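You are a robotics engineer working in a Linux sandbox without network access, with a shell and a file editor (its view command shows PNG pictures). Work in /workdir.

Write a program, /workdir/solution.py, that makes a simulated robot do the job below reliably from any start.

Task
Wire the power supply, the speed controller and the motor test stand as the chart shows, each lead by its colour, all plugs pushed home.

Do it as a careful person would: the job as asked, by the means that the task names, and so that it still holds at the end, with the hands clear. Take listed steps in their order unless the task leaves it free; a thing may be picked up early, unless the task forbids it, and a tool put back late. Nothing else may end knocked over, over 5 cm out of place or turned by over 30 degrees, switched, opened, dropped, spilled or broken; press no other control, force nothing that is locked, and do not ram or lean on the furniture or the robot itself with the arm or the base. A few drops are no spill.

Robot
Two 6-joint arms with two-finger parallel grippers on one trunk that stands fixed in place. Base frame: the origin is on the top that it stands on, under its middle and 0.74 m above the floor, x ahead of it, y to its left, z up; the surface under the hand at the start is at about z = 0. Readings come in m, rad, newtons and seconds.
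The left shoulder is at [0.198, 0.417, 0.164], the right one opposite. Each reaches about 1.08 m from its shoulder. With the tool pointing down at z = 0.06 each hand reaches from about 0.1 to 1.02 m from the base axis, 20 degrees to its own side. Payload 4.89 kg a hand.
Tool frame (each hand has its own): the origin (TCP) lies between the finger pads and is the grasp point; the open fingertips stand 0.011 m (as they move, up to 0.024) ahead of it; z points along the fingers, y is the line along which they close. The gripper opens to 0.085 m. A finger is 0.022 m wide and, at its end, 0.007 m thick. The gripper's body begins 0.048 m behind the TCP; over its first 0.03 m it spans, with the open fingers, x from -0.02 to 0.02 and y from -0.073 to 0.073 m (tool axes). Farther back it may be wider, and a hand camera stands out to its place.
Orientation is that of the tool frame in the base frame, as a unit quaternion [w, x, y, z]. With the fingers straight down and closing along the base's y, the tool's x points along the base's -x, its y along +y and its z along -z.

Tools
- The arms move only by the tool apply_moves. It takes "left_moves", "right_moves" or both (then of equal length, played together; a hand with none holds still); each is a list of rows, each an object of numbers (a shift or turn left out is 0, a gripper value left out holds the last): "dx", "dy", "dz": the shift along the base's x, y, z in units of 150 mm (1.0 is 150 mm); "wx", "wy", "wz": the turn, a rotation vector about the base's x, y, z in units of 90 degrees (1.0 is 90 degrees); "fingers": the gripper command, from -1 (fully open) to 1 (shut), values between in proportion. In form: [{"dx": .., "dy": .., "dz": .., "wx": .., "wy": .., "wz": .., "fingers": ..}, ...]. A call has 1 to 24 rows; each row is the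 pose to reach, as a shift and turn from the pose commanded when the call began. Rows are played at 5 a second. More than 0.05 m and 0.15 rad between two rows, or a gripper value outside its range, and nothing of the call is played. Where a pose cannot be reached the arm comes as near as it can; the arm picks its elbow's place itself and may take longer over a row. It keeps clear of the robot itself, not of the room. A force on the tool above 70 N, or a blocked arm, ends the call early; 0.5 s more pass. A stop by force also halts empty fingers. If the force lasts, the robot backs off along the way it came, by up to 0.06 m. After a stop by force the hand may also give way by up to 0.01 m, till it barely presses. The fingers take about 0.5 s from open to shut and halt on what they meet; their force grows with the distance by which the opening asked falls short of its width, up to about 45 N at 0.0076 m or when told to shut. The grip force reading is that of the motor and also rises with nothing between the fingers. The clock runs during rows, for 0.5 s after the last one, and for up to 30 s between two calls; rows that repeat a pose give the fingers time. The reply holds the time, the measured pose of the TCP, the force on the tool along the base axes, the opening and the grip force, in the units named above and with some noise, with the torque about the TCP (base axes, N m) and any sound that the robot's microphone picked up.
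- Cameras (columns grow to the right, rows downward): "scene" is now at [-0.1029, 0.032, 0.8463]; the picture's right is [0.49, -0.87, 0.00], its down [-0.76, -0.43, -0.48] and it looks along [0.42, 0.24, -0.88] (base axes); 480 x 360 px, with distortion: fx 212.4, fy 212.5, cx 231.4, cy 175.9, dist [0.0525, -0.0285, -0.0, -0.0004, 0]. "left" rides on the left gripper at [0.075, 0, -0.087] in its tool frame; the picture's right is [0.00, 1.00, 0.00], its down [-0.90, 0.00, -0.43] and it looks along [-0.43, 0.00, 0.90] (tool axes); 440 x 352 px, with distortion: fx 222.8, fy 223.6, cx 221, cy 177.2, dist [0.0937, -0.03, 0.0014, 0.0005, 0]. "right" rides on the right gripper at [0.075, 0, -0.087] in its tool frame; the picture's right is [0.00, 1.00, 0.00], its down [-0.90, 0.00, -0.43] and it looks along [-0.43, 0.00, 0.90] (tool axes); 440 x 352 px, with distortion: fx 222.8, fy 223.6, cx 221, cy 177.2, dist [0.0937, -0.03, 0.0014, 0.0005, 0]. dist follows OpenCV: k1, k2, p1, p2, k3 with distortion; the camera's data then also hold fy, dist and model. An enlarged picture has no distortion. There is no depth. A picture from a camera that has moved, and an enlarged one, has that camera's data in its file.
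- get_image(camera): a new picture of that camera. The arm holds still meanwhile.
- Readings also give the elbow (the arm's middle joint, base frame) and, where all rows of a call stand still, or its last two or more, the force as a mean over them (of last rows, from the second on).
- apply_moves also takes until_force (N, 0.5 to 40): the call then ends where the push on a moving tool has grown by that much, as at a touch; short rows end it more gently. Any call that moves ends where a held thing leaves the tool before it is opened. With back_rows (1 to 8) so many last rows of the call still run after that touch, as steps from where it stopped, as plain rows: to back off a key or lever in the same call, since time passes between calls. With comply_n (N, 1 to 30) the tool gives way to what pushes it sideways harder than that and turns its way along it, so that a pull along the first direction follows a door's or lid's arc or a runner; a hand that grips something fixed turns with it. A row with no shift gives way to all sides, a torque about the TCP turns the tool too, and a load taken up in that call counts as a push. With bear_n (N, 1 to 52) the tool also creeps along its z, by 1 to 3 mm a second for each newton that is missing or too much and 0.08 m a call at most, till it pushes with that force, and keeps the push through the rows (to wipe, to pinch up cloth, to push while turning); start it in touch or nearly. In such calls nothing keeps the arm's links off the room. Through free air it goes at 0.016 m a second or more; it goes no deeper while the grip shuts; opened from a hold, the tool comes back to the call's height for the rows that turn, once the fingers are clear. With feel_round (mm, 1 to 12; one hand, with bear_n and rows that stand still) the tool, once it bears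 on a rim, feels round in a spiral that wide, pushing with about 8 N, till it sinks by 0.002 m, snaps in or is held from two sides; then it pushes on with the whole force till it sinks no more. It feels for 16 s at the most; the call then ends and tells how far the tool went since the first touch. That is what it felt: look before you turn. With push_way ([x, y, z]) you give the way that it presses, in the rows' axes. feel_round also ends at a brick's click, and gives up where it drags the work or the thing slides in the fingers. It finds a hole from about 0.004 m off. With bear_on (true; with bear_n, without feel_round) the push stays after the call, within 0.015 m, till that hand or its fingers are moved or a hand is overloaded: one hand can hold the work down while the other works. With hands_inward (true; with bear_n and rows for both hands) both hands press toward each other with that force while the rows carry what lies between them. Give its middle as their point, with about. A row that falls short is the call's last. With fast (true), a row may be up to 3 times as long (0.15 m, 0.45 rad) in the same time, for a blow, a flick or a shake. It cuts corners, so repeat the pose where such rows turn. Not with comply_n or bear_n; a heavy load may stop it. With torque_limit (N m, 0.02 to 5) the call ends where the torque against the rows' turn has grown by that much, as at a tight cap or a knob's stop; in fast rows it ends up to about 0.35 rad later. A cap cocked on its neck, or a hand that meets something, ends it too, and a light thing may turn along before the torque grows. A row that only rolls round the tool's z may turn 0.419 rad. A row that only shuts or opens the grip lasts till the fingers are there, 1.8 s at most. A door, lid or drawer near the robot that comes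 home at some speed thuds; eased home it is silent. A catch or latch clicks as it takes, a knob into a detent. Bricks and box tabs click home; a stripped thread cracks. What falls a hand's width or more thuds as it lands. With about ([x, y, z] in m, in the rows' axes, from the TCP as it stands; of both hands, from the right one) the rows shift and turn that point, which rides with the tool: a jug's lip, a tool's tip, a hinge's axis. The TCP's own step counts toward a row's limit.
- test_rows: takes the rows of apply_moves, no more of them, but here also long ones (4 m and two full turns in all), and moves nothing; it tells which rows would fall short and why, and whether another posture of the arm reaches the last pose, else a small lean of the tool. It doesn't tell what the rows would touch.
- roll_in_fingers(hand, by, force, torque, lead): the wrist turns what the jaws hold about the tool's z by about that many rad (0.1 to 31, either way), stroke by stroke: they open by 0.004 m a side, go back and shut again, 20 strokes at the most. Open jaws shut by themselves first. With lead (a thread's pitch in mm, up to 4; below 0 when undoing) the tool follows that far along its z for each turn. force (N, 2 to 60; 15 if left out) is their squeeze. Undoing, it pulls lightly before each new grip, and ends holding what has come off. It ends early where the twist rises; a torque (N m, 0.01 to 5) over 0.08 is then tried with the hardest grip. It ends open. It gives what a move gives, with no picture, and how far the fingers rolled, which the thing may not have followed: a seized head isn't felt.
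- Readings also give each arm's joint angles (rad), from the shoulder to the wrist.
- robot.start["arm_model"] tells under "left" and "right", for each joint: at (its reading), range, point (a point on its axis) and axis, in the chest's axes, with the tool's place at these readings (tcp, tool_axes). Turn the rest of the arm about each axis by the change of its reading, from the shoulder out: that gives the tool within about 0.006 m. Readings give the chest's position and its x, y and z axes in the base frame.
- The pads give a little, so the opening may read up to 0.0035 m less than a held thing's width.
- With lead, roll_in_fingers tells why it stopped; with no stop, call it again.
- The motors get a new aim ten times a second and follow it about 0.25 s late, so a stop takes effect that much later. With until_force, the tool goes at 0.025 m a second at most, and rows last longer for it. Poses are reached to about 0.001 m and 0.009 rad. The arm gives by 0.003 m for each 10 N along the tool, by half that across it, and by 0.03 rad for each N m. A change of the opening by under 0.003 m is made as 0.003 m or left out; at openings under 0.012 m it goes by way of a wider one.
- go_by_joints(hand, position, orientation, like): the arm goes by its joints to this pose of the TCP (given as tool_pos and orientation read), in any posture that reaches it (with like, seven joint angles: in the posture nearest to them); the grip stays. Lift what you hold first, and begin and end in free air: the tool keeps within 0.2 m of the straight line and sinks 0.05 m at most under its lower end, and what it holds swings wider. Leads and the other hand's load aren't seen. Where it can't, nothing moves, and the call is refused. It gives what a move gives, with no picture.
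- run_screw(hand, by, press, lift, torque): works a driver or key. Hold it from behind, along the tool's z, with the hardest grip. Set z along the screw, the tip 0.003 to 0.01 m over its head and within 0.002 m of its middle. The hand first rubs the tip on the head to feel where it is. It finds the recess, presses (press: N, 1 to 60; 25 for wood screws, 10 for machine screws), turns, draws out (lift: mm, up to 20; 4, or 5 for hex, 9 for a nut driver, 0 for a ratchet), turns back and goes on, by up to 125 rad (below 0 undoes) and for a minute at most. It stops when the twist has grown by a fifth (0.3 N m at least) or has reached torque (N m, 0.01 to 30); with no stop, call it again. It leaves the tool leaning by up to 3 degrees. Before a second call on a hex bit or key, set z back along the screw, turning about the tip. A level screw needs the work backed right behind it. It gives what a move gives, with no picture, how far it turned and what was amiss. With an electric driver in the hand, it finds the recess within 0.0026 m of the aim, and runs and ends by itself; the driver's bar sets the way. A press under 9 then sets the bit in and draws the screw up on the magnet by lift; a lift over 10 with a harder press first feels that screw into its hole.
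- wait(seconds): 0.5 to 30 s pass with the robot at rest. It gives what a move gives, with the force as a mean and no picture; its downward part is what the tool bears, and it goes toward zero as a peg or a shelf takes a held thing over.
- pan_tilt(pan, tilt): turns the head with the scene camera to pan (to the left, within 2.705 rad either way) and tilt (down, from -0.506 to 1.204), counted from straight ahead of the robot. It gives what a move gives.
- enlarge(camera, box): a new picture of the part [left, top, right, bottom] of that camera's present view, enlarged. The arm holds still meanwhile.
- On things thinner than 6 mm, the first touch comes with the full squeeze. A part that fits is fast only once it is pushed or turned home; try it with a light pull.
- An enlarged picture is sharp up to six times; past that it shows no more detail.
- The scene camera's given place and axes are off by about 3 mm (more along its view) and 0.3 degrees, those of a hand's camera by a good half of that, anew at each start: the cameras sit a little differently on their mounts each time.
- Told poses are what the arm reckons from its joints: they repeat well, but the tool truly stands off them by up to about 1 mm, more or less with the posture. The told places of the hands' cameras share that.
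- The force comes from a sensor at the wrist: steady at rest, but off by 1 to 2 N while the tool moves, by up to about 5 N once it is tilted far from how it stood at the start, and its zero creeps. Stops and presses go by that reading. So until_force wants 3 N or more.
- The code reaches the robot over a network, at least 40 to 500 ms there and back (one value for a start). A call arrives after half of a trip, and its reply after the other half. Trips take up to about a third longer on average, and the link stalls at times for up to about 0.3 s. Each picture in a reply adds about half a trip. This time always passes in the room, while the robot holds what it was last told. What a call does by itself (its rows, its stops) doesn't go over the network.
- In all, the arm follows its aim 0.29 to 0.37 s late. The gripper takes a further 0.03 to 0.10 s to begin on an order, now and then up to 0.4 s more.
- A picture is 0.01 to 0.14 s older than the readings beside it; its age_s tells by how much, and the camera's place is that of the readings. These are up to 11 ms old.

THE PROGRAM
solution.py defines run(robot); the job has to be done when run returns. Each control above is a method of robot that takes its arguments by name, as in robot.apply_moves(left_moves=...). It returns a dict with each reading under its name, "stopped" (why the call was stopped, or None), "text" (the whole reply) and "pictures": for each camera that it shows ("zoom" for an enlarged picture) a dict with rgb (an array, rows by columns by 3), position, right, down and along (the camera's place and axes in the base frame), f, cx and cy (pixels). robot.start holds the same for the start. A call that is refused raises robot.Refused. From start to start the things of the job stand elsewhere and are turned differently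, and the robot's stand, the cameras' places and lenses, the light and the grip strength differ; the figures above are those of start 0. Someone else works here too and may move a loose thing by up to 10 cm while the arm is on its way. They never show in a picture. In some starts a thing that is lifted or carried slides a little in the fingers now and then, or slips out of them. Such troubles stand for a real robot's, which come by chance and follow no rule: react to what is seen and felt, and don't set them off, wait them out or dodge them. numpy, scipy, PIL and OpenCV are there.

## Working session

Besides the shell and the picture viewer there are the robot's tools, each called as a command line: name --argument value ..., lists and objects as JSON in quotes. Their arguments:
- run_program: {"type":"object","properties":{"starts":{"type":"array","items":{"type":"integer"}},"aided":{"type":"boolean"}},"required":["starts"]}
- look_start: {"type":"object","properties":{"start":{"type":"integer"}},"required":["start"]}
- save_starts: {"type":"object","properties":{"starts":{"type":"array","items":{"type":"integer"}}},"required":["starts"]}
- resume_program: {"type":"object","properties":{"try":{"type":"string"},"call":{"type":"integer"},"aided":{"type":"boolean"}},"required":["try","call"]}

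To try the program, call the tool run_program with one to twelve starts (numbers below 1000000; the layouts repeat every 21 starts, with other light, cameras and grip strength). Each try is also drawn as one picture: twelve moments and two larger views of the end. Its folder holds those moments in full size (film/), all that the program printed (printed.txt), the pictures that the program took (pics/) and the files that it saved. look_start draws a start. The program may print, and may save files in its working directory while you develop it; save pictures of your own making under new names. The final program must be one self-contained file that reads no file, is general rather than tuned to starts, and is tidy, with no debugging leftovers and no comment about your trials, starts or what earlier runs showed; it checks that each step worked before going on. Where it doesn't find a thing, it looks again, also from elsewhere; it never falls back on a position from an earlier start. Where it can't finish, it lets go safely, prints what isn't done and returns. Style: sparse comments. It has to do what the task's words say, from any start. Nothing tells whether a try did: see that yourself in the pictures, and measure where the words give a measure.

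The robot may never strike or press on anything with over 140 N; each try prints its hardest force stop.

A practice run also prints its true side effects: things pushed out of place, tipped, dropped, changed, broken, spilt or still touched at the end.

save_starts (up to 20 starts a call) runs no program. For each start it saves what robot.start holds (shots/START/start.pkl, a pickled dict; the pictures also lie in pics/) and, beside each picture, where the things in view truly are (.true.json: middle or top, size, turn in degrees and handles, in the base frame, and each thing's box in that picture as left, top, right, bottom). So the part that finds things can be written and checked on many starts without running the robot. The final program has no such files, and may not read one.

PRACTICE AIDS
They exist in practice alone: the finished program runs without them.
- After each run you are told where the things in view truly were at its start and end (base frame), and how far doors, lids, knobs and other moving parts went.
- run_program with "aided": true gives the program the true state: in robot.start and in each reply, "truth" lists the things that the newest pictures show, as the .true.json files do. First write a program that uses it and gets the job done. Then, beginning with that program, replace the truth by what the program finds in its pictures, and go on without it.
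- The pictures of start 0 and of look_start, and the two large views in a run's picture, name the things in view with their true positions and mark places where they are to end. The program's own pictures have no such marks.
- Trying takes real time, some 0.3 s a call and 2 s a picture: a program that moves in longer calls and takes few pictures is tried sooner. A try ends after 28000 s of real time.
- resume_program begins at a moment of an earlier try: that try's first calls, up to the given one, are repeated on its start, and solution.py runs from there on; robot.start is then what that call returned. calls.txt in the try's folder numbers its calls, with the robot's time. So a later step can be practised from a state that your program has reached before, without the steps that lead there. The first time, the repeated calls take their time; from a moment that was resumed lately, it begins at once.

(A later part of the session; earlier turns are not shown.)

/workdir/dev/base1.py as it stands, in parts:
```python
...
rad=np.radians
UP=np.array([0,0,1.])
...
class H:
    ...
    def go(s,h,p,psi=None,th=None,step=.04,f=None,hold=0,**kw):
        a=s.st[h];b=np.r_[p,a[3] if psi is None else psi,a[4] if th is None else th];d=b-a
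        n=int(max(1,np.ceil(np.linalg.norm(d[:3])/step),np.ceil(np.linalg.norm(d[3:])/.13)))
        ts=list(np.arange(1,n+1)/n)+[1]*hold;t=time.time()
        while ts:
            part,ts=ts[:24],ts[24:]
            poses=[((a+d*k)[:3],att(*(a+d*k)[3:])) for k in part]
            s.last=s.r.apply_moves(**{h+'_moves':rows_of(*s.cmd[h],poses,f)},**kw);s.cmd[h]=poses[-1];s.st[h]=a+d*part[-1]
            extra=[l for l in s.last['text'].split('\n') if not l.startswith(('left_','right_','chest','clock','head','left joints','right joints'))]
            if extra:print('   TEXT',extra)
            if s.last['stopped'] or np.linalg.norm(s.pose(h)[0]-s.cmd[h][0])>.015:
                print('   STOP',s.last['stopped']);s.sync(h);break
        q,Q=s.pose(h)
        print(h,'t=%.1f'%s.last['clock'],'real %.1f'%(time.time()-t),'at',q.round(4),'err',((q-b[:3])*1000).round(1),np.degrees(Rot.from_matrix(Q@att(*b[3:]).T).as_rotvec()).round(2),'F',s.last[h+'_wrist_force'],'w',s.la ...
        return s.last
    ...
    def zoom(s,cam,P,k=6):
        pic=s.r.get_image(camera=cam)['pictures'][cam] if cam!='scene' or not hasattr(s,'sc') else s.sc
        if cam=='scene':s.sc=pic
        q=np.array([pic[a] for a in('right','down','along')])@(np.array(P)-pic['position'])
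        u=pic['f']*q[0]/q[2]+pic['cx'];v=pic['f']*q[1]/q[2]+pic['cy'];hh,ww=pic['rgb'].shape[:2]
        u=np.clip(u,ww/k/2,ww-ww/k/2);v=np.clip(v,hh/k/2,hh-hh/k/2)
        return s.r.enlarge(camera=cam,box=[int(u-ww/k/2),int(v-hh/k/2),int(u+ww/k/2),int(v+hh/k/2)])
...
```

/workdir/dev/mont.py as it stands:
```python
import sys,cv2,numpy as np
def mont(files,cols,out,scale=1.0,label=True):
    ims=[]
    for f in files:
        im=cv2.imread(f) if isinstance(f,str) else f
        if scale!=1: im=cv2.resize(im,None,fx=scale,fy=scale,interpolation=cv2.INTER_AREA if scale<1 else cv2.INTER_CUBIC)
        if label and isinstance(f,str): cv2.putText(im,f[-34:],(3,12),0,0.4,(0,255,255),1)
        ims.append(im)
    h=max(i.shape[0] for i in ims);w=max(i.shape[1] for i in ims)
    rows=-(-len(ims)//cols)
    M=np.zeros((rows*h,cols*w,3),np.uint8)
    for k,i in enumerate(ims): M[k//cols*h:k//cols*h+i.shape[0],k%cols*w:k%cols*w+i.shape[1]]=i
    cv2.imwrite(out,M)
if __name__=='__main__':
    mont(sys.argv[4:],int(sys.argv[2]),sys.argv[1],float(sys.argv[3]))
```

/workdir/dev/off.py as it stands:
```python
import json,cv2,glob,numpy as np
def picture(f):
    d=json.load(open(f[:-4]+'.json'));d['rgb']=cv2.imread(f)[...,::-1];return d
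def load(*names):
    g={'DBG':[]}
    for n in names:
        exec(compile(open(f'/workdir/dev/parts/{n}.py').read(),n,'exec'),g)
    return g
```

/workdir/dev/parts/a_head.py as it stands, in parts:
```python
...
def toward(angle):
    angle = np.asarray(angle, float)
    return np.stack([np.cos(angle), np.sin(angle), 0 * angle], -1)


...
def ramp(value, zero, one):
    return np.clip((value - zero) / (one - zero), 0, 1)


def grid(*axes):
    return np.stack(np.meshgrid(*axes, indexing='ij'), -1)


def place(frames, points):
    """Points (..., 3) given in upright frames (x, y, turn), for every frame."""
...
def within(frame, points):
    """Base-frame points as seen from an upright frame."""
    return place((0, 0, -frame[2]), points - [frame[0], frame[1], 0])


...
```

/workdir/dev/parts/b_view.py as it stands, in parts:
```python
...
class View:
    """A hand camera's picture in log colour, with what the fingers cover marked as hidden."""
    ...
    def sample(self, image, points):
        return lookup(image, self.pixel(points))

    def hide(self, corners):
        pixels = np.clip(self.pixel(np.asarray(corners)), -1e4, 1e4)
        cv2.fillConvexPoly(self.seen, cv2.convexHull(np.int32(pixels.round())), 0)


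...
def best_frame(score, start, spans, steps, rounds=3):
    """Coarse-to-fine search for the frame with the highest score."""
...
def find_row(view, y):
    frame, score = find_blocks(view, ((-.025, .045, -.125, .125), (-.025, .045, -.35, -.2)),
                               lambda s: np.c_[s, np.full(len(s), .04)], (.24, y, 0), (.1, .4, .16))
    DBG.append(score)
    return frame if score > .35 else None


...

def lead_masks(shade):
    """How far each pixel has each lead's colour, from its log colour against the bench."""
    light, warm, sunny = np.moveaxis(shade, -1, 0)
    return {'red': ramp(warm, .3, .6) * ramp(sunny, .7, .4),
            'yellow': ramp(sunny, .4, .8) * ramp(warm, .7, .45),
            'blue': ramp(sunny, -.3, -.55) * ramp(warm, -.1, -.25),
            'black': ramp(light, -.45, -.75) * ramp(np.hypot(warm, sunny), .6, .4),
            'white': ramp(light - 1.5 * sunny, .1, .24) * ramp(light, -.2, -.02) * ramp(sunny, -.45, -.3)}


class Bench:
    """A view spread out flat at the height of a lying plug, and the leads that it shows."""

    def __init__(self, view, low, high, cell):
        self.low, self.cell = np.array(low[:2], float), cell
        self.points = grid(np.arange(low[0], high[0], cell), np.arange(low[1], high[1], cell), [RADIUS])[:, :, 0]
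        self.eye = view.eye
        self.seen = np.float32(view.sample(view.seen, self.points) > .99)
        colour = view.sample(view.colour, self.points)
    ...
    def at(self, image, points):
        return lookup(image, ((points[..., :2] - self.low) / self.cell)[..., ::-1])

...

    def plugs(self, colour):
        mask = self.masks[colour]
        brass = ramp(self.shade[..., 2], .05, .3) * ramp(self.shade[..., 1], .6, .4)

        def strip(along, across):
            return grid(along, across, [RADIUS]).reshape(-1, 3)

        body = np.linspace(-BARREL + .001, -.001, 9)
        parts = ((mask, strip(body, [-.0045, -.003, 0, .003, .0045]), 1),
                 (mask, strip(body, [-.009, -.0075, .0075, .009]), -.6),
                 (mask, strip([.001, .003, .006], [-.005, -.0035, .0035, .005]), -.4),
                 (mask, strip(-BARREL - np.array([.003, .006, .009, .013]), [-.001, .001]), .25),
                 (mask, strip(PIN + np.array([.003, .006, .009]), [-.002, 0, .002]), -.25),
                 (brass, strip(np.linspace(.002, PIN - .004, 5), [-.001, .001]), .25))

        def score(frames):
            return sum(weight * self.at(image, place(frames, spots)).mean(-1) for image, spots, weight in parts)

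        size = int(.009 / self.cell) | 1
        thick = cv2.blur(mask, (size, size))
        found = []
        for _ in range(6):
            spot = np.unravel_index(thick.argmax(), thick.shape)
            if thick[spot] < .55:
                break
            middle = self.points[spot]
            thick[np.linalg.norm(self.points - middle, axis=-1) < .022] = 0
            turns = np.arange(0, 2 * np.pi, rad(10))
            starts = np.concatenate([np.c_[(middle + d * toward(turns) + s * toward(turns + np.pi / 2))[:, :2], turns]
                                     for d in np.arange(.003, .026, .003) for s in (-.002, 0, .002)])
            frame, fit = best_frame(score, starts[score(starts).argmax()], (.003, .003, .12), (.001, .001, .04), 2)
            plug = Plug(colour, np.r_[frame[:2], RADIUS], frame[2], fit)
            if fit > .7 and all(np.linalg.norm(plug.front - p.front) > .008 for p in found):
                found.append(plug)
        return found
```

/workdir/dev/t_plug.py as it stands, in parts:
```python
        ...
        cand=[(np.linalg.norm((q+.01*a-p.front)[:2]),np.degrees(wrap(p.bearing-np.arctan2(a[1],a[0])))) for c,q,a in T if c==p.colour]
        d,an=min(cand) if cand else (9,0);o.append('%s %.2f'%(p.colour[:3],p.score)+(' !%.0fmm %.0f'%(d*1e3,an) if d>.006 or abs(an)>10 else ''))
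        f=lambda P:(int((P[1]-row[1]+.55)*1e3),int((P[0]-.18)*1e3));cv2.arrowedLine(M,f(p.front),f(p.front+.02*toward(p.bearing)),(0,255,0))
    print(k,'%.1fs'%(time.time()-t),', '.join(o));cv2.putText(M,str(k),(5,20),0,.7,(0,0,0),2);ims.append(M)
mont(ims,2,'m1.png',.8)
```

View /workdir/dev/m1.png

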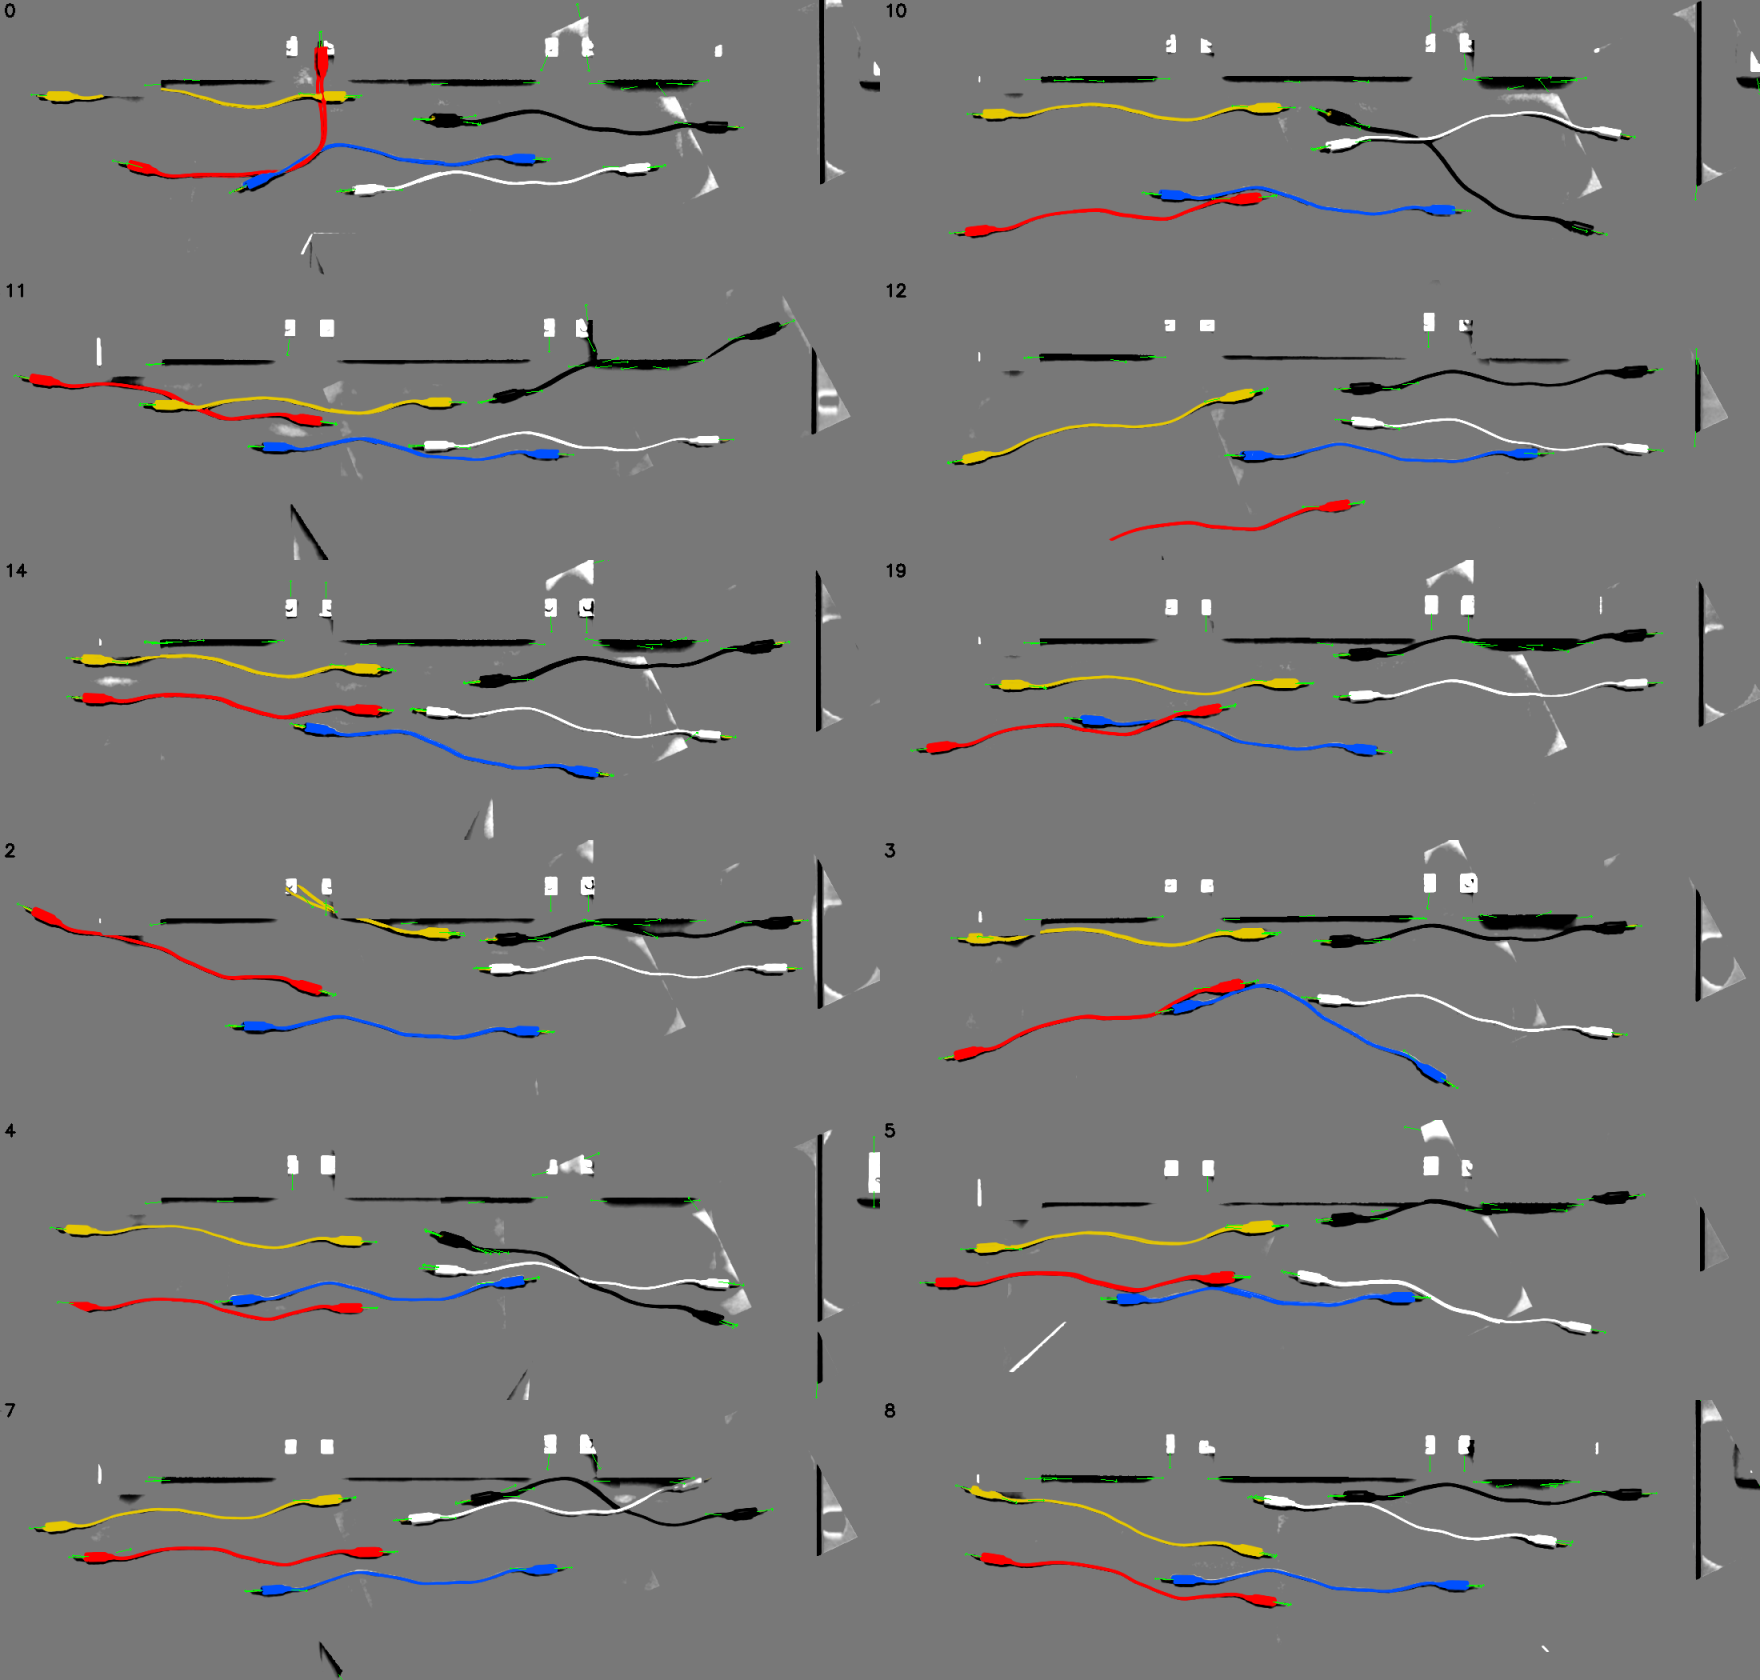

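```bash
cd /workdir/dev; cat > t_p2.py <<'E'
from off import *
from col import truth
from mont import mont
globals().update(load('a_head','b_view'))
ims=[]
for k in (3,7,5,19,8,12):
    D=f'../runs/008_start{k}'
    F=sorted(glob.glob(D+'/pics/*.png'))[3:];V=[View(picture(f)) for f in F]
    row=find_row(V[0],.3);row[0]-=.003
    v=[v for v in V if 500<v.focal[0]<600][1]
    for u,lo,hi in HOUSINGS:v.hide(place(row,grid(*zip(np.array(lo)-.003,np.array(hi)+.003)).reshape(-1,3)))
    b=Bench(v,(.24,row[1]+.2),(.38,row[1]+.42),.0005)
    c=v.sample(v.colour,b.points);g=c[...,0]-(c[...,1]-c[...,2])/3;rgb=np.dstack([g-c[...,2],g,g+c[...,1]])
    ims+=[np.uint8(np.clip(np.exp(rgb)*1.4,0,255))]+[cv2.applyColorMap(np.uint8(np.clip(b.shade[...,i]*s+o,0,255)),cv2.COLORMAP_TURBO) for i,s,o in((0,100,200),(1,300,128),(2,300,128))]
mont(ims,4,'m1.png',1)
E
python3 t_p2.py
```

```text
(no output)
```

View /workdir/dev/m1.png

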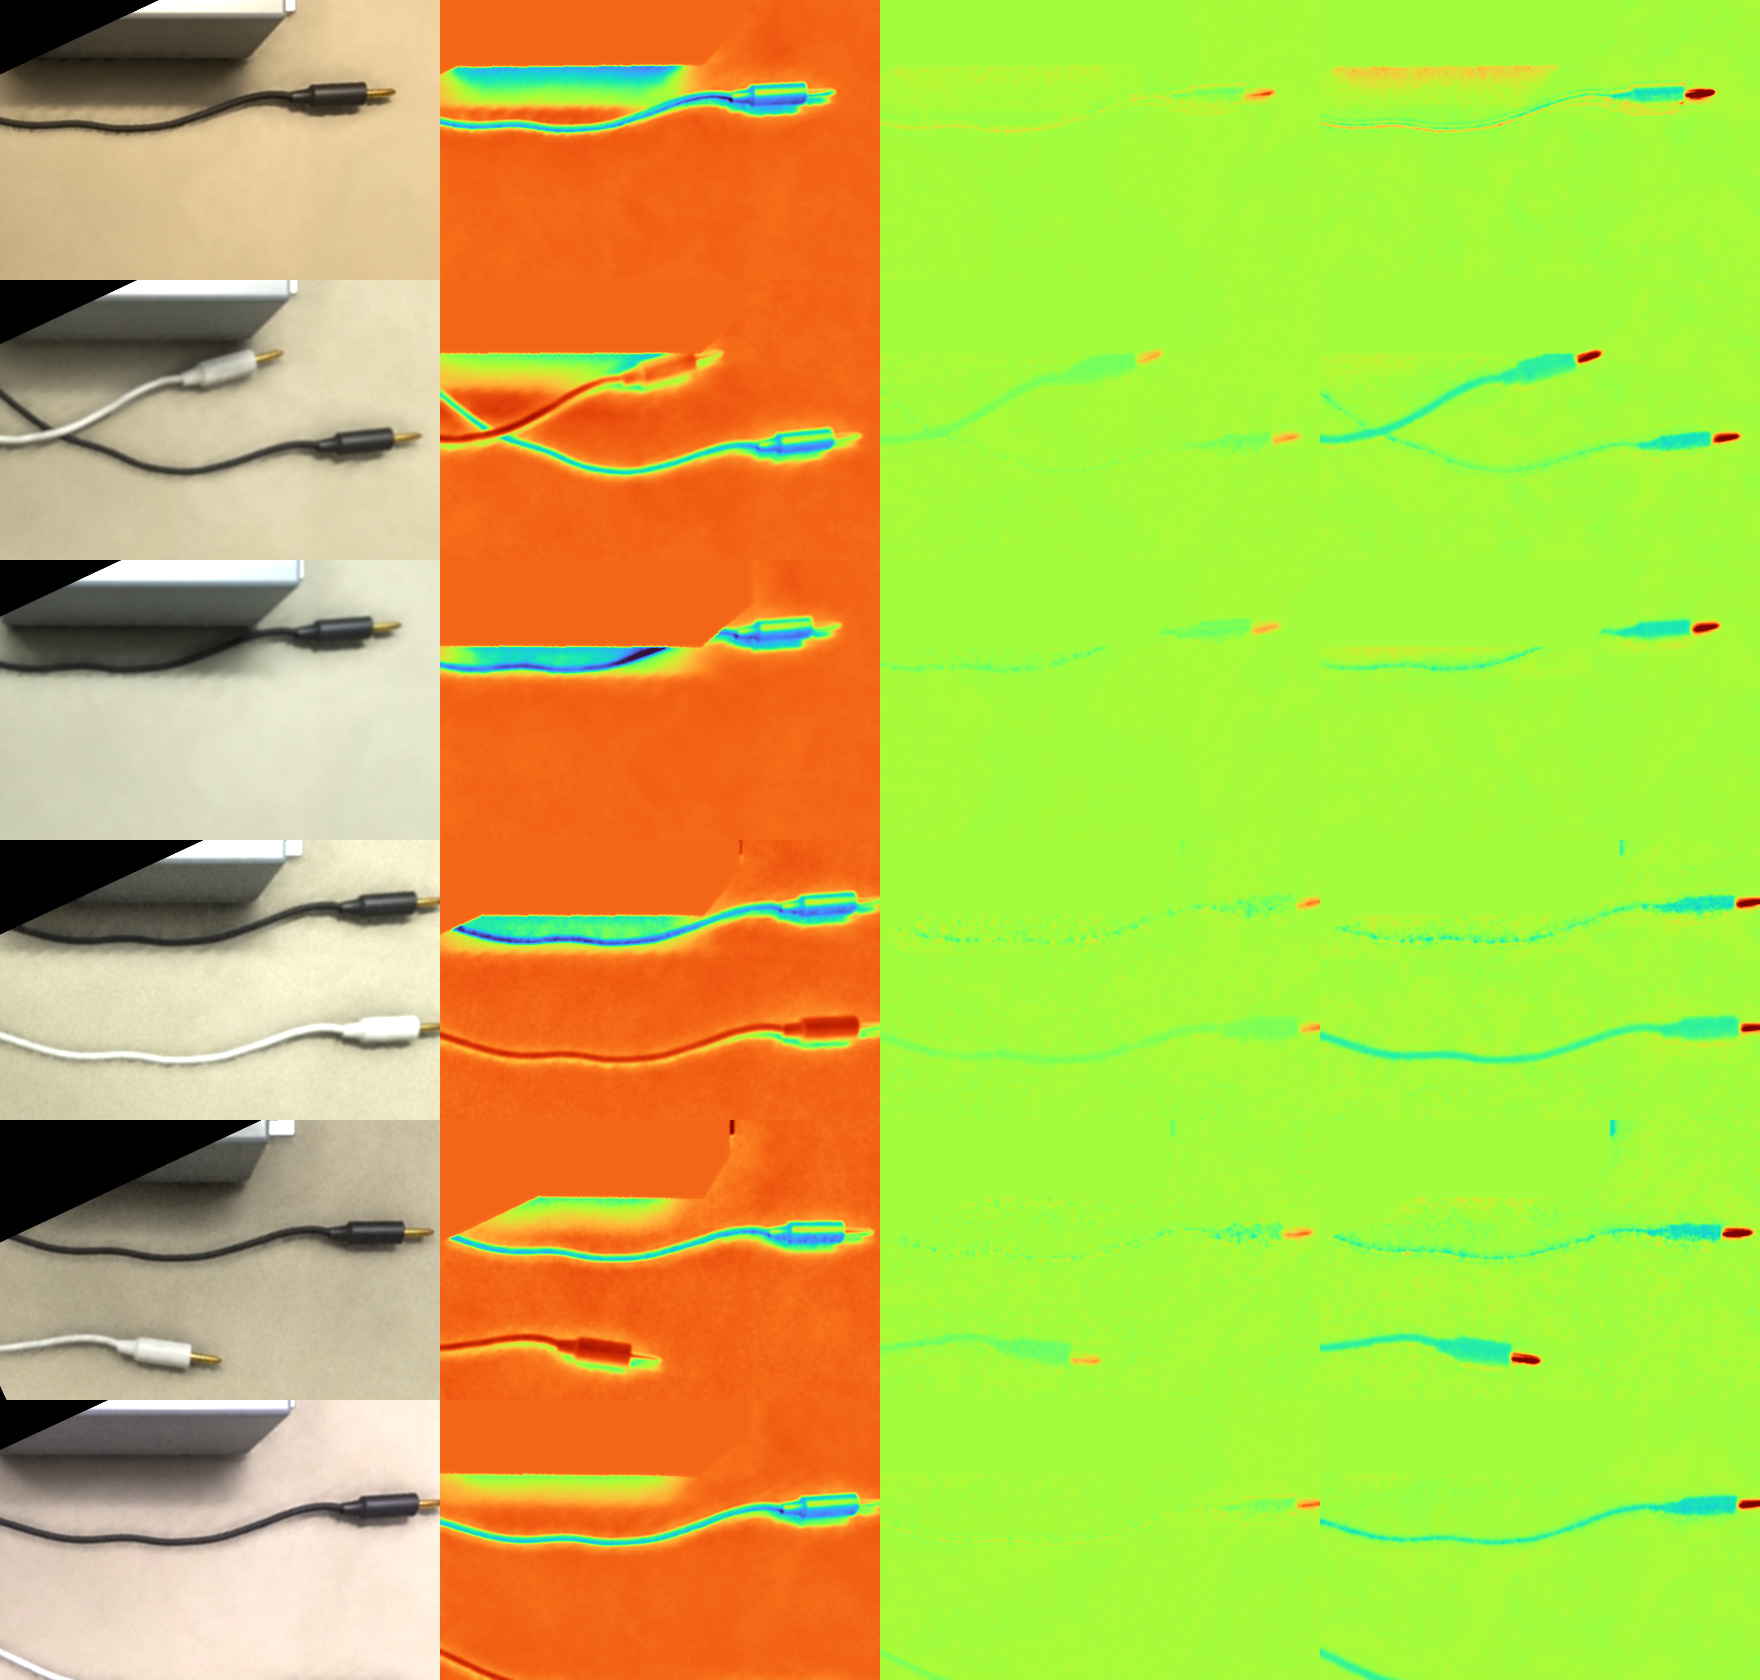

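```bash
cd /workdir/dev; python3 - <<'E'
p='parts/b_view.py';s=open(p).read()
a=s.index("def lead_masks");b=s.index("class Bench")
s=s[:a]+'''def lead_masks(shade):
    """How far each pixel has each lead's colour, from its log colour against the beige bench."""
    light, warm, sunny = np.moveaxis(shade, -1, 0)
    grey = ramp(sunny + warm / 2, -.02, -.1) * ramp(warm, -.3, -.2) * ramp(warm, .2, .1)
    return {'red': ramp(warm, .3, .6) * ramp(sunny, .7, .4),
            'yellow': ramp(sunny, .4, .8) * ramp(warm, .7, .45),
            'blue': ramp(sunny, -.3, -.55) * ramp(warm, -.15, -.3),
            'black': grey * ramp(light, -.35, -.6),
            'white': grey * ramp(light, -.4, -.15)}


'''+s[b:]
a=s.index("    def plugs(self")
s=s[:a]+'''    def plugs(self, colour):
        mask = self.masks[colour]
        brass = ramp(self.shade[..., 2], .12, .32) * ramp(self.shade[..., 1], .5, .35)

        def strip(along, across):
            return grid(along, across, [RADIUS]).reshape(-1, 3)

        body = np.linspace(-BARREL + .001, -.001, 9)
        pin = strip(np.linspace(.002, PIN - .004, 5), [-.0008, .0008])
        parts = ((mask, strip(body, [-.0048, -.003, 0, .003, .0048]), 1),
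                 (mask, strip(body, [-.009, -.0072, .0072, .009]), -.6),
                 (mask, strip([.001, .003, .006], [-.005, -.0035, .0035, .005]), -.5),
                 (mask, strip(-BARREL - np.array([.002, .005, .008]), [-.0025, .0025]), .25),
                 (mask, strip(PIN + np.array([.003, .006, .009]), [-.002, 0, .002]), -.3),
                 (brass, pin, .4))

        def score(frames):
            return sum(weight * self.at(image, place(frames, spots)).mean(-1) for image, spots, weight in parts)

        size = int(.009 / self.cell) | 1
        thick = cv2.blur(mask, (size, size))
        turns = np.arange(0, 2 * np.pi, rad(10))
        found = []
        for _ in range(8):
            spot = np.unravel_index(thick.argmax(), thick.shape)
            if thick[spot] < .55:
                break
            middle = self.points[spot]
            thick[np.linalg.norm(self.points - middle, axis=-1) < .015] = 0
            starts = np.concatenate([np.c_[(middle + d * toward(turns) + s * toward(turns + np.pi / 2))[:, :2], turns]
                                     for d in np.arange(.002, .03, .003) for s in (-.002, 0, .002)])
            frame, fit = best_frame(score, starts[score(starts).argmax()], (.003, .003, .12), (.001, .001, .04), 2)
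            whole = self.at(self.seen, place(frame, strip([-BARREL - .005, .006], [0]))).min() > .9
            if whole and fit > .95 and self.at(brass, place(frame, pin)).mean() > .3:
                found.append(Plug(colour, np.r_[frame[:2], RADIUS], frame[2], fit))
        return distinct(found)


def middle_of(plug):
    return plug.front - BARREL / 2 * toward(plug.bearing)


def distinct(plugs):
    kept = []
    for plug in sorted(plugs, key=lambda p: -p.score):
        if all(np.linalg.norm(middle_of(plug) - middle_of(other)) > .018 for other in kept):
            kept.append(plug)
    return kept


'''
open(p,'w').write(s)
p='t_plug.py';s=open(p).read()
s=s.replace("""o.append('%s %.2f'%(p.colour[:3],p.score)+(' !%.0fmm %.0f'%(d*1e3,an) if d>.006 or abs(an)>10 else ''))""","""S.setdefault(p.colour,[]).append((p.score,d*1e3,abs(an))) if d<.01 else o.append('%s %.2f !%.0fmm %.0f'%(p.colour[:3],p.score,d*1e3,an))""").replace("ims=[];","S={};ims=[];")
s=s.replace("    print(k,","    o+=['MISS %s %s'%(c,q[:2].round(2)) for c,q,a in T if not any(p.colour==c and np.linalg.norm(q+.01*a-p.front)<.01 for p in res)]\n    print(k,")
s+="\nfor c in S:print(c,np.percentile(S[c],[0,10,50,90,100],axis=0).T.round(2).tolist())\n"
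open(p,'w').write(s)
E
python3 t_plug.py; python3 -c "
import cv2;im=cv2.imread('/workdir/dev/m1.png');cv2.imwrite('/workdir/dev/m1.png',cv2.resize(im,None,fx=.75,fy=.75,interpolation=cv2.INTER_AREA))"
```

```text
0 1.9s bla 1.33 !373mm 179, bla 1.28 !370mm 178, red 0.97 !47mm -168, bla 1.27 !371mm 178, bla 1.32 !368mm -179
10 1.5s 
11 1.7s 
12 1.6s bla 1.37 !370mm 178, MISS red [ 0.52 -0.17]
14 1.6s whi 1.58 !369mm -180, whi 1.55 !368mm 179
19 1.7s bla 1.43 !369mm 180, blu 1.47 !367mm 177, whi 1.55 !371mm -179, bla 1.33 !366mm -178, blu 1.48 !368mm 179, whi 1.45 !368mm -177, yel 1.11 !46mm 176
2 1.5s yel 1.16 !48mm -177, MISS yellow [0.13 0.08]
3 1.6s yel 1.37 !38mm 176
4 1.8s MISS red [ 0.41 -0.02]
5 1.7s yel 1.36 !35mm 176, yel 1.36 !35mm 176, yel 1.34 !38mm 172
7 1.8s yel 1.35 !38mm 174, yel 1.34 !38mm 176, MISS yellow [0.3  0.11]
8 1.7s yel 1.34 !38mm 177, yel 1.37 !372mm -178
blue [[1.25, 1.36, 1.48, 1.59, 1.62], [0.53, 1.37, 2.52, 4.56, 7.54], [0.0, 0.19, 0.81, 1.99, 3.24]]
white [[1.2, 1.39, 1.48, 1.57, 1.6], [0.45, 1.34, 2.68, 4.46, 5.73], [0.03, 0.1, 0.99, 2.27, 3.15]]
black [[1.02, 1.09, 1.19, 1.39, 1.47], [0.87, 1.12, 2.33, 4.49, 5.04], [0.0, 0.54, 1.5, 3.98, 5.36]]
red [[1.41, 1.47, 1.6, 1.63, 1.64], [0.24, 0.59, 2.33, 4.51, 6.33], [0.0, 0.58, 1.52, 2.7, 3.79]]
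yellow [[1.37, 1.48, 1.56, 1.59, 1.6], [0.33, 1.02, 2.45, 4.25, 6.04], [0.0, 0.09, 0.98, 2.35, 3.15]]
```

View /workdir/dev/m1.png

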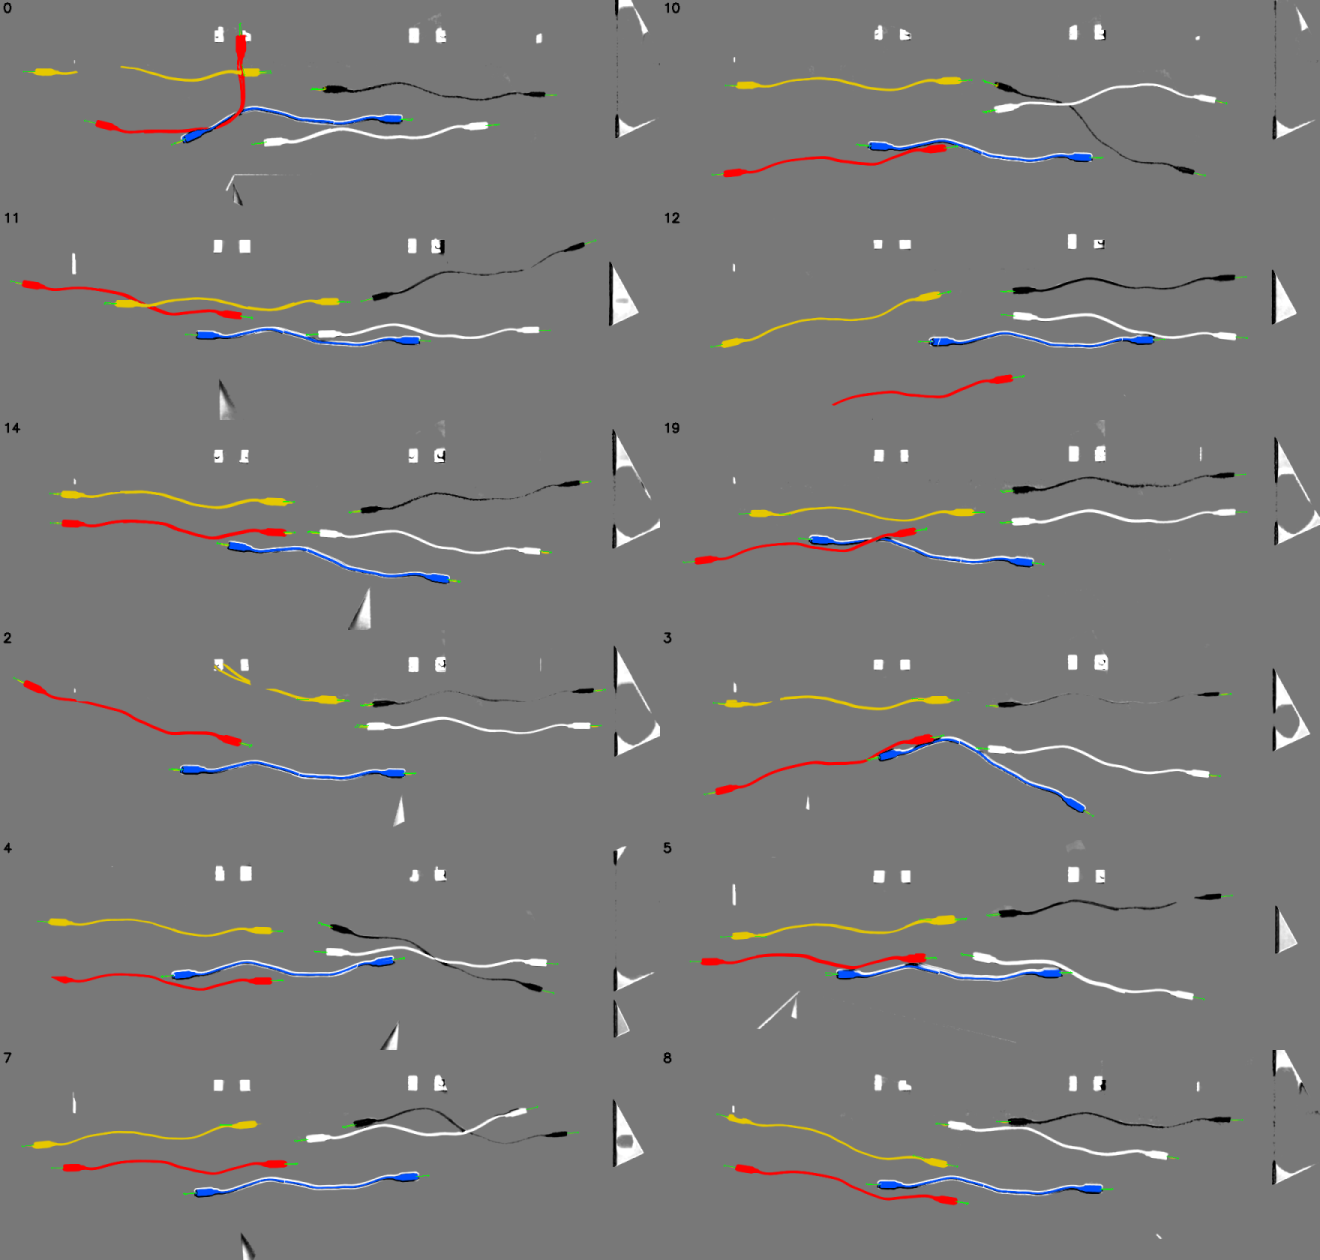

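```bash
cd /workdir/dev; python3 - <<'E'
p='parts/b_view.py';s=open(p).read()
a=s.index("def lead_masks");b=s.index("class Bench")
s=s[:a]+'''def lead_masks(shade):
    """How far each pixel has each lead's colour, from its log colour against the beige bench."""
    light, warm, sunny = np.moveaxis(shade, -1, 0)
    blue = ramp(sunny, -.3, -.55) * ramp(warm, -.15, -.3)
    plain = ramp(warm, .2, .1) * (1 - cv2.dilate(blue, np.ones((5, 5))))
    return {'red': ramp(warm, .3, .6) * ramp(sunny, .7, .4),
            'yellow': ramp(sunny, .4, .8) * ramp(warm, .7, .45),
            'blue': blue,
            'black': plain * ramp(sunny + warm / 2, .01, -.07) * ramp(light, -.35, -.6),
            'white': plain * ramp(sunny + warm / 2, -.03, -.11) * ramp(light, -.4, -.15)}


'''+s[b:]
s=s.replace("""                 (mask, strip(PIN + np.array([.003, .006, .009]), [-.002, 0, .002]), -.3),
""","""                 (near, strip([-BARREL - .022, -BARREL - .028], [0]), .15),
                 (near, strip([PIN + .009, PIN + .013], [0]), -.3),
""")
s=s.replace("""        def strip(along, across):
            return grid(along, across, [RADIUS]).reshape(-1, 3)

        body""","""        near = cv2.dilate(mask, np.ones((int(.011 / self.cell),) * 2))
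        body""")
s=s.replace("""            frame, fit = best_frame(score, starts[score(starts).argmax()], (.003, .003, .12), (.001, .001, .04), 2)
            whole = self.at(self.seen, place(frame, strip([-BARREL - .005, .006], [0]))).min() > .9
            if whole and fit > .95 and self.at(brass, place(frame, pin)).mean() > .3:
                found.append(Plug(colour, np.r_[frame[:2], RADIUS], frame[2], fit))
""","""            scores = score(starts)
            facing = np.cos(starts[:, 2] - starts[scores.argmax(), 2]) > 0
            for way in (facing, ~facing):
                frame, fit = best_frame(score, starts[way][scores[way].argmax()],
                                        (.003, .003, .12), (.001, .001, .04), 2)
                whole = self.at(self.seen, place(frame, strip([-BARREL - .005, .006], [0]))).min() > .9
                if whole and fit > 1.05 and self.at(brass, place(frame, pin)).mean() > .3:
                    found.append(Plug(colour, np.r_[frame[:2], RADIUS], frame[2], fit))
""")
s=s.replace("def middle_of(plug):",'''def strip(along, across):
    return grid(along, across, [RADIUS]).reshape(-1, 3)


def middle_of(plug):''')
open(p,'w').write(s)
E
python3 t_plug.py
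cat > parts/c_arm.py <<'E'
# ---------------------------------------------------------------- moving

OPEN = .085
CAMERA = np.array([.075, 0, -.087])
CAMERA_AXES = np.array([[0, 1, 0], [-.902, 0, -.432], [-.432, 0, .902]])
PAD_CORNER = np.array([-.011, 0, .0235])


class Setback(Exception):
    """A step didn't work; the job goes on from a new look."""


def tool_axes(poses):
    ahead, pitch = toward(poses[..., 3]), poses[..., 4, None]
    x, z = np.cos(pitch) * ahead + np.sin(pitch) * UP, np.sin(pitch) * ahead - np.cos(pitch) * UP
    return np.stack([x, np.cross(z, x), z], -1)


def pose_with(tool_point, at, bearing, pitch):
    """The pose that brings a point of the tool to a place."""
    pose = np.array([0, 0, 0, bearing, pitch], float)
    pose[:3] = at - tool_axes(pose) @ tool_point
    return pose


def shifted(pose, by):
    return pose + [*by, 0, 0]


def steps(poses, length=.02, turn=.1):
    """The straight path through the poses, cut into short steps."""
    path = []
    for a, b in zip(poses, poses[1:]):
        count = int(np.ceil(max(np.linalg.norm((b - a)[:3]) / length, np.linalg.norm((b - a)[3:]) / turn, 1e-6)))
        path.extend(np.linspace(a, b, count + 1)[1:])
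    return np.array(path)


def hand_balls(opening):
    """Balls (x, y, z, radius) in the tool frame that enclose the hand and its camera."""
    half = opening / 2
    outline = np.array([(.011, half + .007, .0235), (.011, half + .013, -.005),
                        (.0175, half + .0315, -.0265), (.02, .061 + .15 * opening, -.063)])
    edge = np.concatenate([np.linspace(a, b, 3, endpoint=False) for a, b in zip(outline, outline[1:])] + [outline[-1:]])
    fingers = np.concatenate([edge * [sx, sy, 1] for sx in (-1, 1) for sy in (-1, 0, 1)])
    body = [(0, y, -.08, .025) for y in (-.04, .04)] + [(0, 0, z, .043) for z in np.arange(-.095, -.31, -.035)]
    return np.concatenate([np.pad(fingers, ((0, 0), (0, 1))), body, [(.083, 0, -.103, .03), (.05, 0, -.125, .025)]])


def box_gap(points, low, high):
    beyond = np.maximum(low - points, points - high)
    return np.linalg.norm(np.maximum(beyond, 0), axis=-1) + np.minimum(beyond.max(-1), 0)


class Room:
    """What the left arm can reach, and what stands in its way."""

    def __init__(self, base):
        self.base = base
        self.row = self.chart = None
        self.boxes = []
        self.fixtures = [((.74, -2, -1), (2, 2, 2)), ((-.3, -.08, 0), (.09, .08, 1)),
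                         ((-.1, -.55, 0), (.17, -.2, 1.1)), ((-.1, -.55, .66), (.36, -.2, 1.1))]

    def posture(self, poses):
        """Heading of the arm, roll of the wrist, whether the joints allow it, and balls for the links."""
        axes = tool_axes(poses)
        x, z = axes[..., 0], axes[..., 2]
        wrist = poses[:, :3] - .242 * z - self.base
        radius = np.hypot(wrist[:, 0], wrist[:, 1])
        heading = np.arctan2(wrist[:, 1], wrist[:, 0]) + np.arcsin(np.minimum(.134 / radius, 1))
        ahead, side = toward(heading), toward(heading - np.pi / 2)
        lean = np.arctan2(-(z * ahead).sum(1), -z[:, 2])[:, None]
        link = np.cos(lean) * ahead - np.sin(lean) * UP
        end = wrist - .134 * side - .1 * link
        span = np.linalg.norm(end, axis=1)
        lift = (np.arctan2(end[:, 2], (end * ahead).sum(1))
                + np.arccos(np.clip((.425 ** 2 - .392 ** 2 + span ** 2) / (.85 * span), -1, 1)))[:, None]
        elbow = .425 * (np.cos(lift) * ahead + np.sin(lift) * UP)
        roll = np.arctan2((x * np.cross(z, link)).sum(1), -(x * link).sum(1))
        possible = (radius > .2) & (span > .16) & (span < .8) & (np.abs(roll) < 2.98)
        lower = [elbow + k * (end - elbow) for k in (.2, .4, .6, .8)]
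        lower += [end + k * side for k in (-.02, .04, .1, .16)] + [wrist - .05 * link, wrist + .03 * link]
        upper = [k * elbow + .138 * side for k in (0, .15, .3, .5)] + [0 * side, 0 * side - .1 * UP]
        return heading, roll, possible, np.stack(lower, 1) + self.base, np.stack(upper, 1) + self.base

    def unwound(self, pose):
        """The same pose, its bearing counted the way the wrist has to turn to get there."""
        heading = self.posture(pose[None])[0][0]
        return np.r_[pose[:3], heading + (pose[3] - heading) % (2 * np.pi), pose[4]]

    def clearance(self, path, opening):
        """The smallest gap along a path; negative where it can't be followed."""
        _, roll, possible, lower, upper = self.posture(path)
        if not possible.all() or np.abs(np.diff(roll)).max(initial=0) > 1:
            return -1.
        balls = hand_balls(opening)
        hand = path[:, None, :3] + balls[:, :3] @ tool_axes(path).transpose(0, 2, 1)
        points = np.concatenate([hand, lower], 1)
        radii = np.r_[balls[:, 3], np.full(lower.shape[1], .05)]
        gaps = [box_gap(points, *box) for box in self.fixtures]
        gaps.append(np.where(radii > 0, points[..., 2], 1))
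        if self.row is not None:
            local = within(self.row, points)
            gaps += [box_gap(local, *box) for box in self.boxes]
        if self.chart is not None:
            local = within(self.chart, points)
            face = local[..., 2] * np.sin(CHART_LEAN) - local[..., 0] * np.cos(CHART_LEAN)
            gaps.append(np.maximum(face, box_gap(local, (0, -CHART_WIDTH / 2, -1), (.2, CHART_WIDTH / 2, .266))) - .004)
        own = np.linalg.norm(hand[:, ::3, None] - upper[:, None], axis=-1) - balls[::3, 3, None] - .085
        return min((np.min(gaps, 0) - radii).min(), own.min())

    def routes(self, start, goal, height):
        """Ways from start to goal, the plainest first."""
        lane = self.row[0] if self.row is not None else .225
        yield [start, goal]
        for rise, upright, out in product((0, .06, .14), (0, .5, 1), (.14, .2, .1)):
            vias = [self.unwound(np.array([np.clip(p[0], lane + out, lane + out + .06), p[1],
                                           max(p[2], height + rise), p[3], p[4] * (1 - upright)]))
                    for p in (start, goal)]
            yield [start, *vias, goal]

    def route(self, start, goal, opening, height=.2, allowed=None):
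        start, goal = self.unwound(start), self.unwound(goal)
        ends = [self.clearance(p[None], opening) for p in (start, goal)]
        if ends[1] < 0:
            return None
        for poses in self.routes(start, goal, height):
            path = steps(poses)
            if self.clearance(path, opening) > min(.025, *ends) - .002 and (allowed is None or allowed(path)):
                return poses[1:]
        return None


class Hand:
    """The left hand."""

    def __init__(self, robot, room):
        self.robot, self.room = robot, room
        self.reply = robot.start
        self.opening = OPEN
        self.sounds = []

    def call(self, name, **arguments):
        self.reply = getattr(self.robot, name)(**arguments)
        self.sounds += [sound for sound in ('snap', 'pop') if sound in self.reply['text'].partition('heard')[2]]
        return self.reply

    @property
    def axes(self):
        w, x, y, z = self.reply['left_orientation']
        return Rotation.from_quat([x, y, z, w]).as_matrix()

    @property
    def pose(self):
        a = self.axes
        return self.room.unwound(np.array([*self.reply['left_tool_pos'],
                                           np.arctan2(a[0, 1], -a[1, 1]), np.arctan2(a[2, 0], -a[2, 2])]))

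    @property
    def width(self):
        return self.reply['left_gripper_width']

    @property
    def force(self):
        return np.array(self.reply['left_wrist_force'])

    def where(self, tool_point):
        return self.reply['left_tool_pos'] + self.axes @ tool_point

    def play(self, shifts, turns=None, **options):
        turns = np.zeros((len(shifts), 3)) if turns is None else turns
        rows = [dict(zip(('dx', 'dy', 'dz', 'wx', 'wy', 'wz', 'fingers'),
                         map(float, [*np.divide(shift, .15), *turn / (np.pi / 2), 1 - 2 * self.opening / OPEN])))
                for shift, turn in zip(shifts, turns)]
        return self.call('apply_moves', left_moves=rows, **options)

    def follow(self, poses, step=.04, opening=None, rest=1, **options):
        """Goes through the poses; False if the arm was stopped or fell short."""
        if opening is not None:
            self.opening = opening
        chain = [self.pose]
        for pose in poses:
            chain.append(self.room.unwound(pose))
        path = steps(chain, step, min(.135, step * 5))
        for part in np.array_split(path, len(path) // (24 - rest) + 1):
            part = np.concatenate([part, np.repeat(part[-1:], rest, 0)])
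            turns = Rotation.from_matrix(tool_axes(part) @ self.axes.T).as_rotvec()
            self.play(part[:, :3] - self.reply['left_tool_pos'], turns, **options)
            if self.reply['stopped'] or np.linalg.norm(self.pose[:3] - part[-1, :3]) > .012:
                return False
        return True

    def go(self, poses, **options):
        if not self.follow(poses, **options):
            raise Setback('the arm was held up: %s' % (self.reply['stopped'] or 'it fell short'))

    def travel(self, goal, height=.2, allowed=None, **options):
        poses = self.room.route(self.pose, goal, max(self.opening, options.get('opening', 0)), height, allowed)
        if poses is None:
            raise Setback('no clear way for the arm')
        self.go(poses, **options)

    def grip(self, opening):
        self.opening = opening
        self.play(np.zeros((3, 3)))

    def view(self):
        return View(self.call('get_image', camera='left')['pictures']['left'], self.width)

    def zoom(self, point, factor):
        """An enlarged view round a point."""
        whole = self.robot.start['pictures']['left']
        local = CAMERA_AXES @ (self.axes.T @ (point - self.reply['left_tool_pos']) - CAMERA)
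        size = np.array(whole['rgb'].shape[1::-1])
        half = size / factor / 2
        middle = np.clip(local[:2] / local[2] * whole['f'] + [whole['cx'], whole['cy']], half, size - half)
        box = [int(round(v)) for v in (*(middle - half), *(middle + half))]
        return View(self.call('enlarge', camera='left', box=box)['pictures']['zoom'], self.width)


E
python3 - <<'E'
import json
d=json.load(open('/workdir/runs/008_start0/pics/012_zoom.json'));print(d)
d=json.load(open('/workdir/runs/008_start0/pics/011_left.json'));print(d)
E
```

```text
0 2.2s bla 1.65 !373mm 178, bla 1.58 !371mm 179, red 1.11 !50mm -168, bla 1.57 !370mm -179, bla 1.46 !368mm -179, red 1.11 !49mm -167
10 1.7s 
11 2.0s MISS white [0.38 0.58]
12 1.8s bla 1.62 !370mm 178, MISS red [ 0.52 -0.17]
14 2.0s whi 1.69 !369mm -180, whi 1.66 !368mm 179
19 2.1s bla 1.69 !369mm 180, blu 1.62 !367mm 177, whi 1.69 !371mm -179, yel 1.26 !49mm -180, bla 1.59 !367mm -178, blu 1.63 !368mm 179, whi 1.58 !368mm -177
2 1.8s yel 1.34 !50mm -178, MISS yellow [0.13 0.08]
3 1.8s 
4 2.1s MISS red [ 0.41 -0.02]
5 1.9s yel 1.29 !44mm 179, yel 1.12 !35mm 176
7 1.9s yel 1.16 !46mm 173
8 1.9s yel 1.52 !372mm -178
blue [[1.4, 1.51, 1.63, 1.74, 1.77], [0.53, 1.37, 2.52, 4.56, 7.54], [0.0, 0.19, 0.81, 1.99, 3.24]]
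white [[1.33, 1.43, 1.6, 1.7, 1.73], [0.37, 1.34, 2.59, 4.31, 5.84], [0.0, 0.1, 0.97, 2.37, 2.83]]
black [[1.15, 1.31, 1.5, 1.64, 1.71], [0.42, 1.07, 2.85, 4.64, 5.25], [0.0, 0.04, 0.94, 2.23, 5.25]]
red [[1.49, 1.61, 1.75, 1.77, 1.79], [0.24, 0.59, 2.33, 4.51, 6.33], [0.0, 0.58, 1.52, 2.7, 3.79]]
yellow [[1.51, 1.59, 1.7, 1.74, 1.75], [0.33, 0.98, 2.4, 3.97, 6.04], [0.0, 0.12, 0.83, 2.33, 3.15]]
{'position': [0.4005, 0.7084, 0.4408], 'right': [-0.4212, 0.9069, 0.0003], 'down': [0.9027, 0.4193, 0.0967], 'along': [0.0875, 0.0409, -0.9953], 'f': 910.0, 'cx': 60.6, 'cy': 634.1, 'age_s': 0.042}
{'position': [0.4005, 0.7085, 0.4408], 'right': [-0.4213, 0.9069, 0.0002], 'down': [0.9027, 0.4194, 0.0964], 'along': [0.0874, 0.0408, -0.9953], 'f': 222.8, 'cx': 221.0, 'cy': 177.2, 'fy': 223.6, 'dist': [0.0937, -0.03, 0.0014, 0.0005, 0], 'model': 'radial', 'age_s': 0.046}
```

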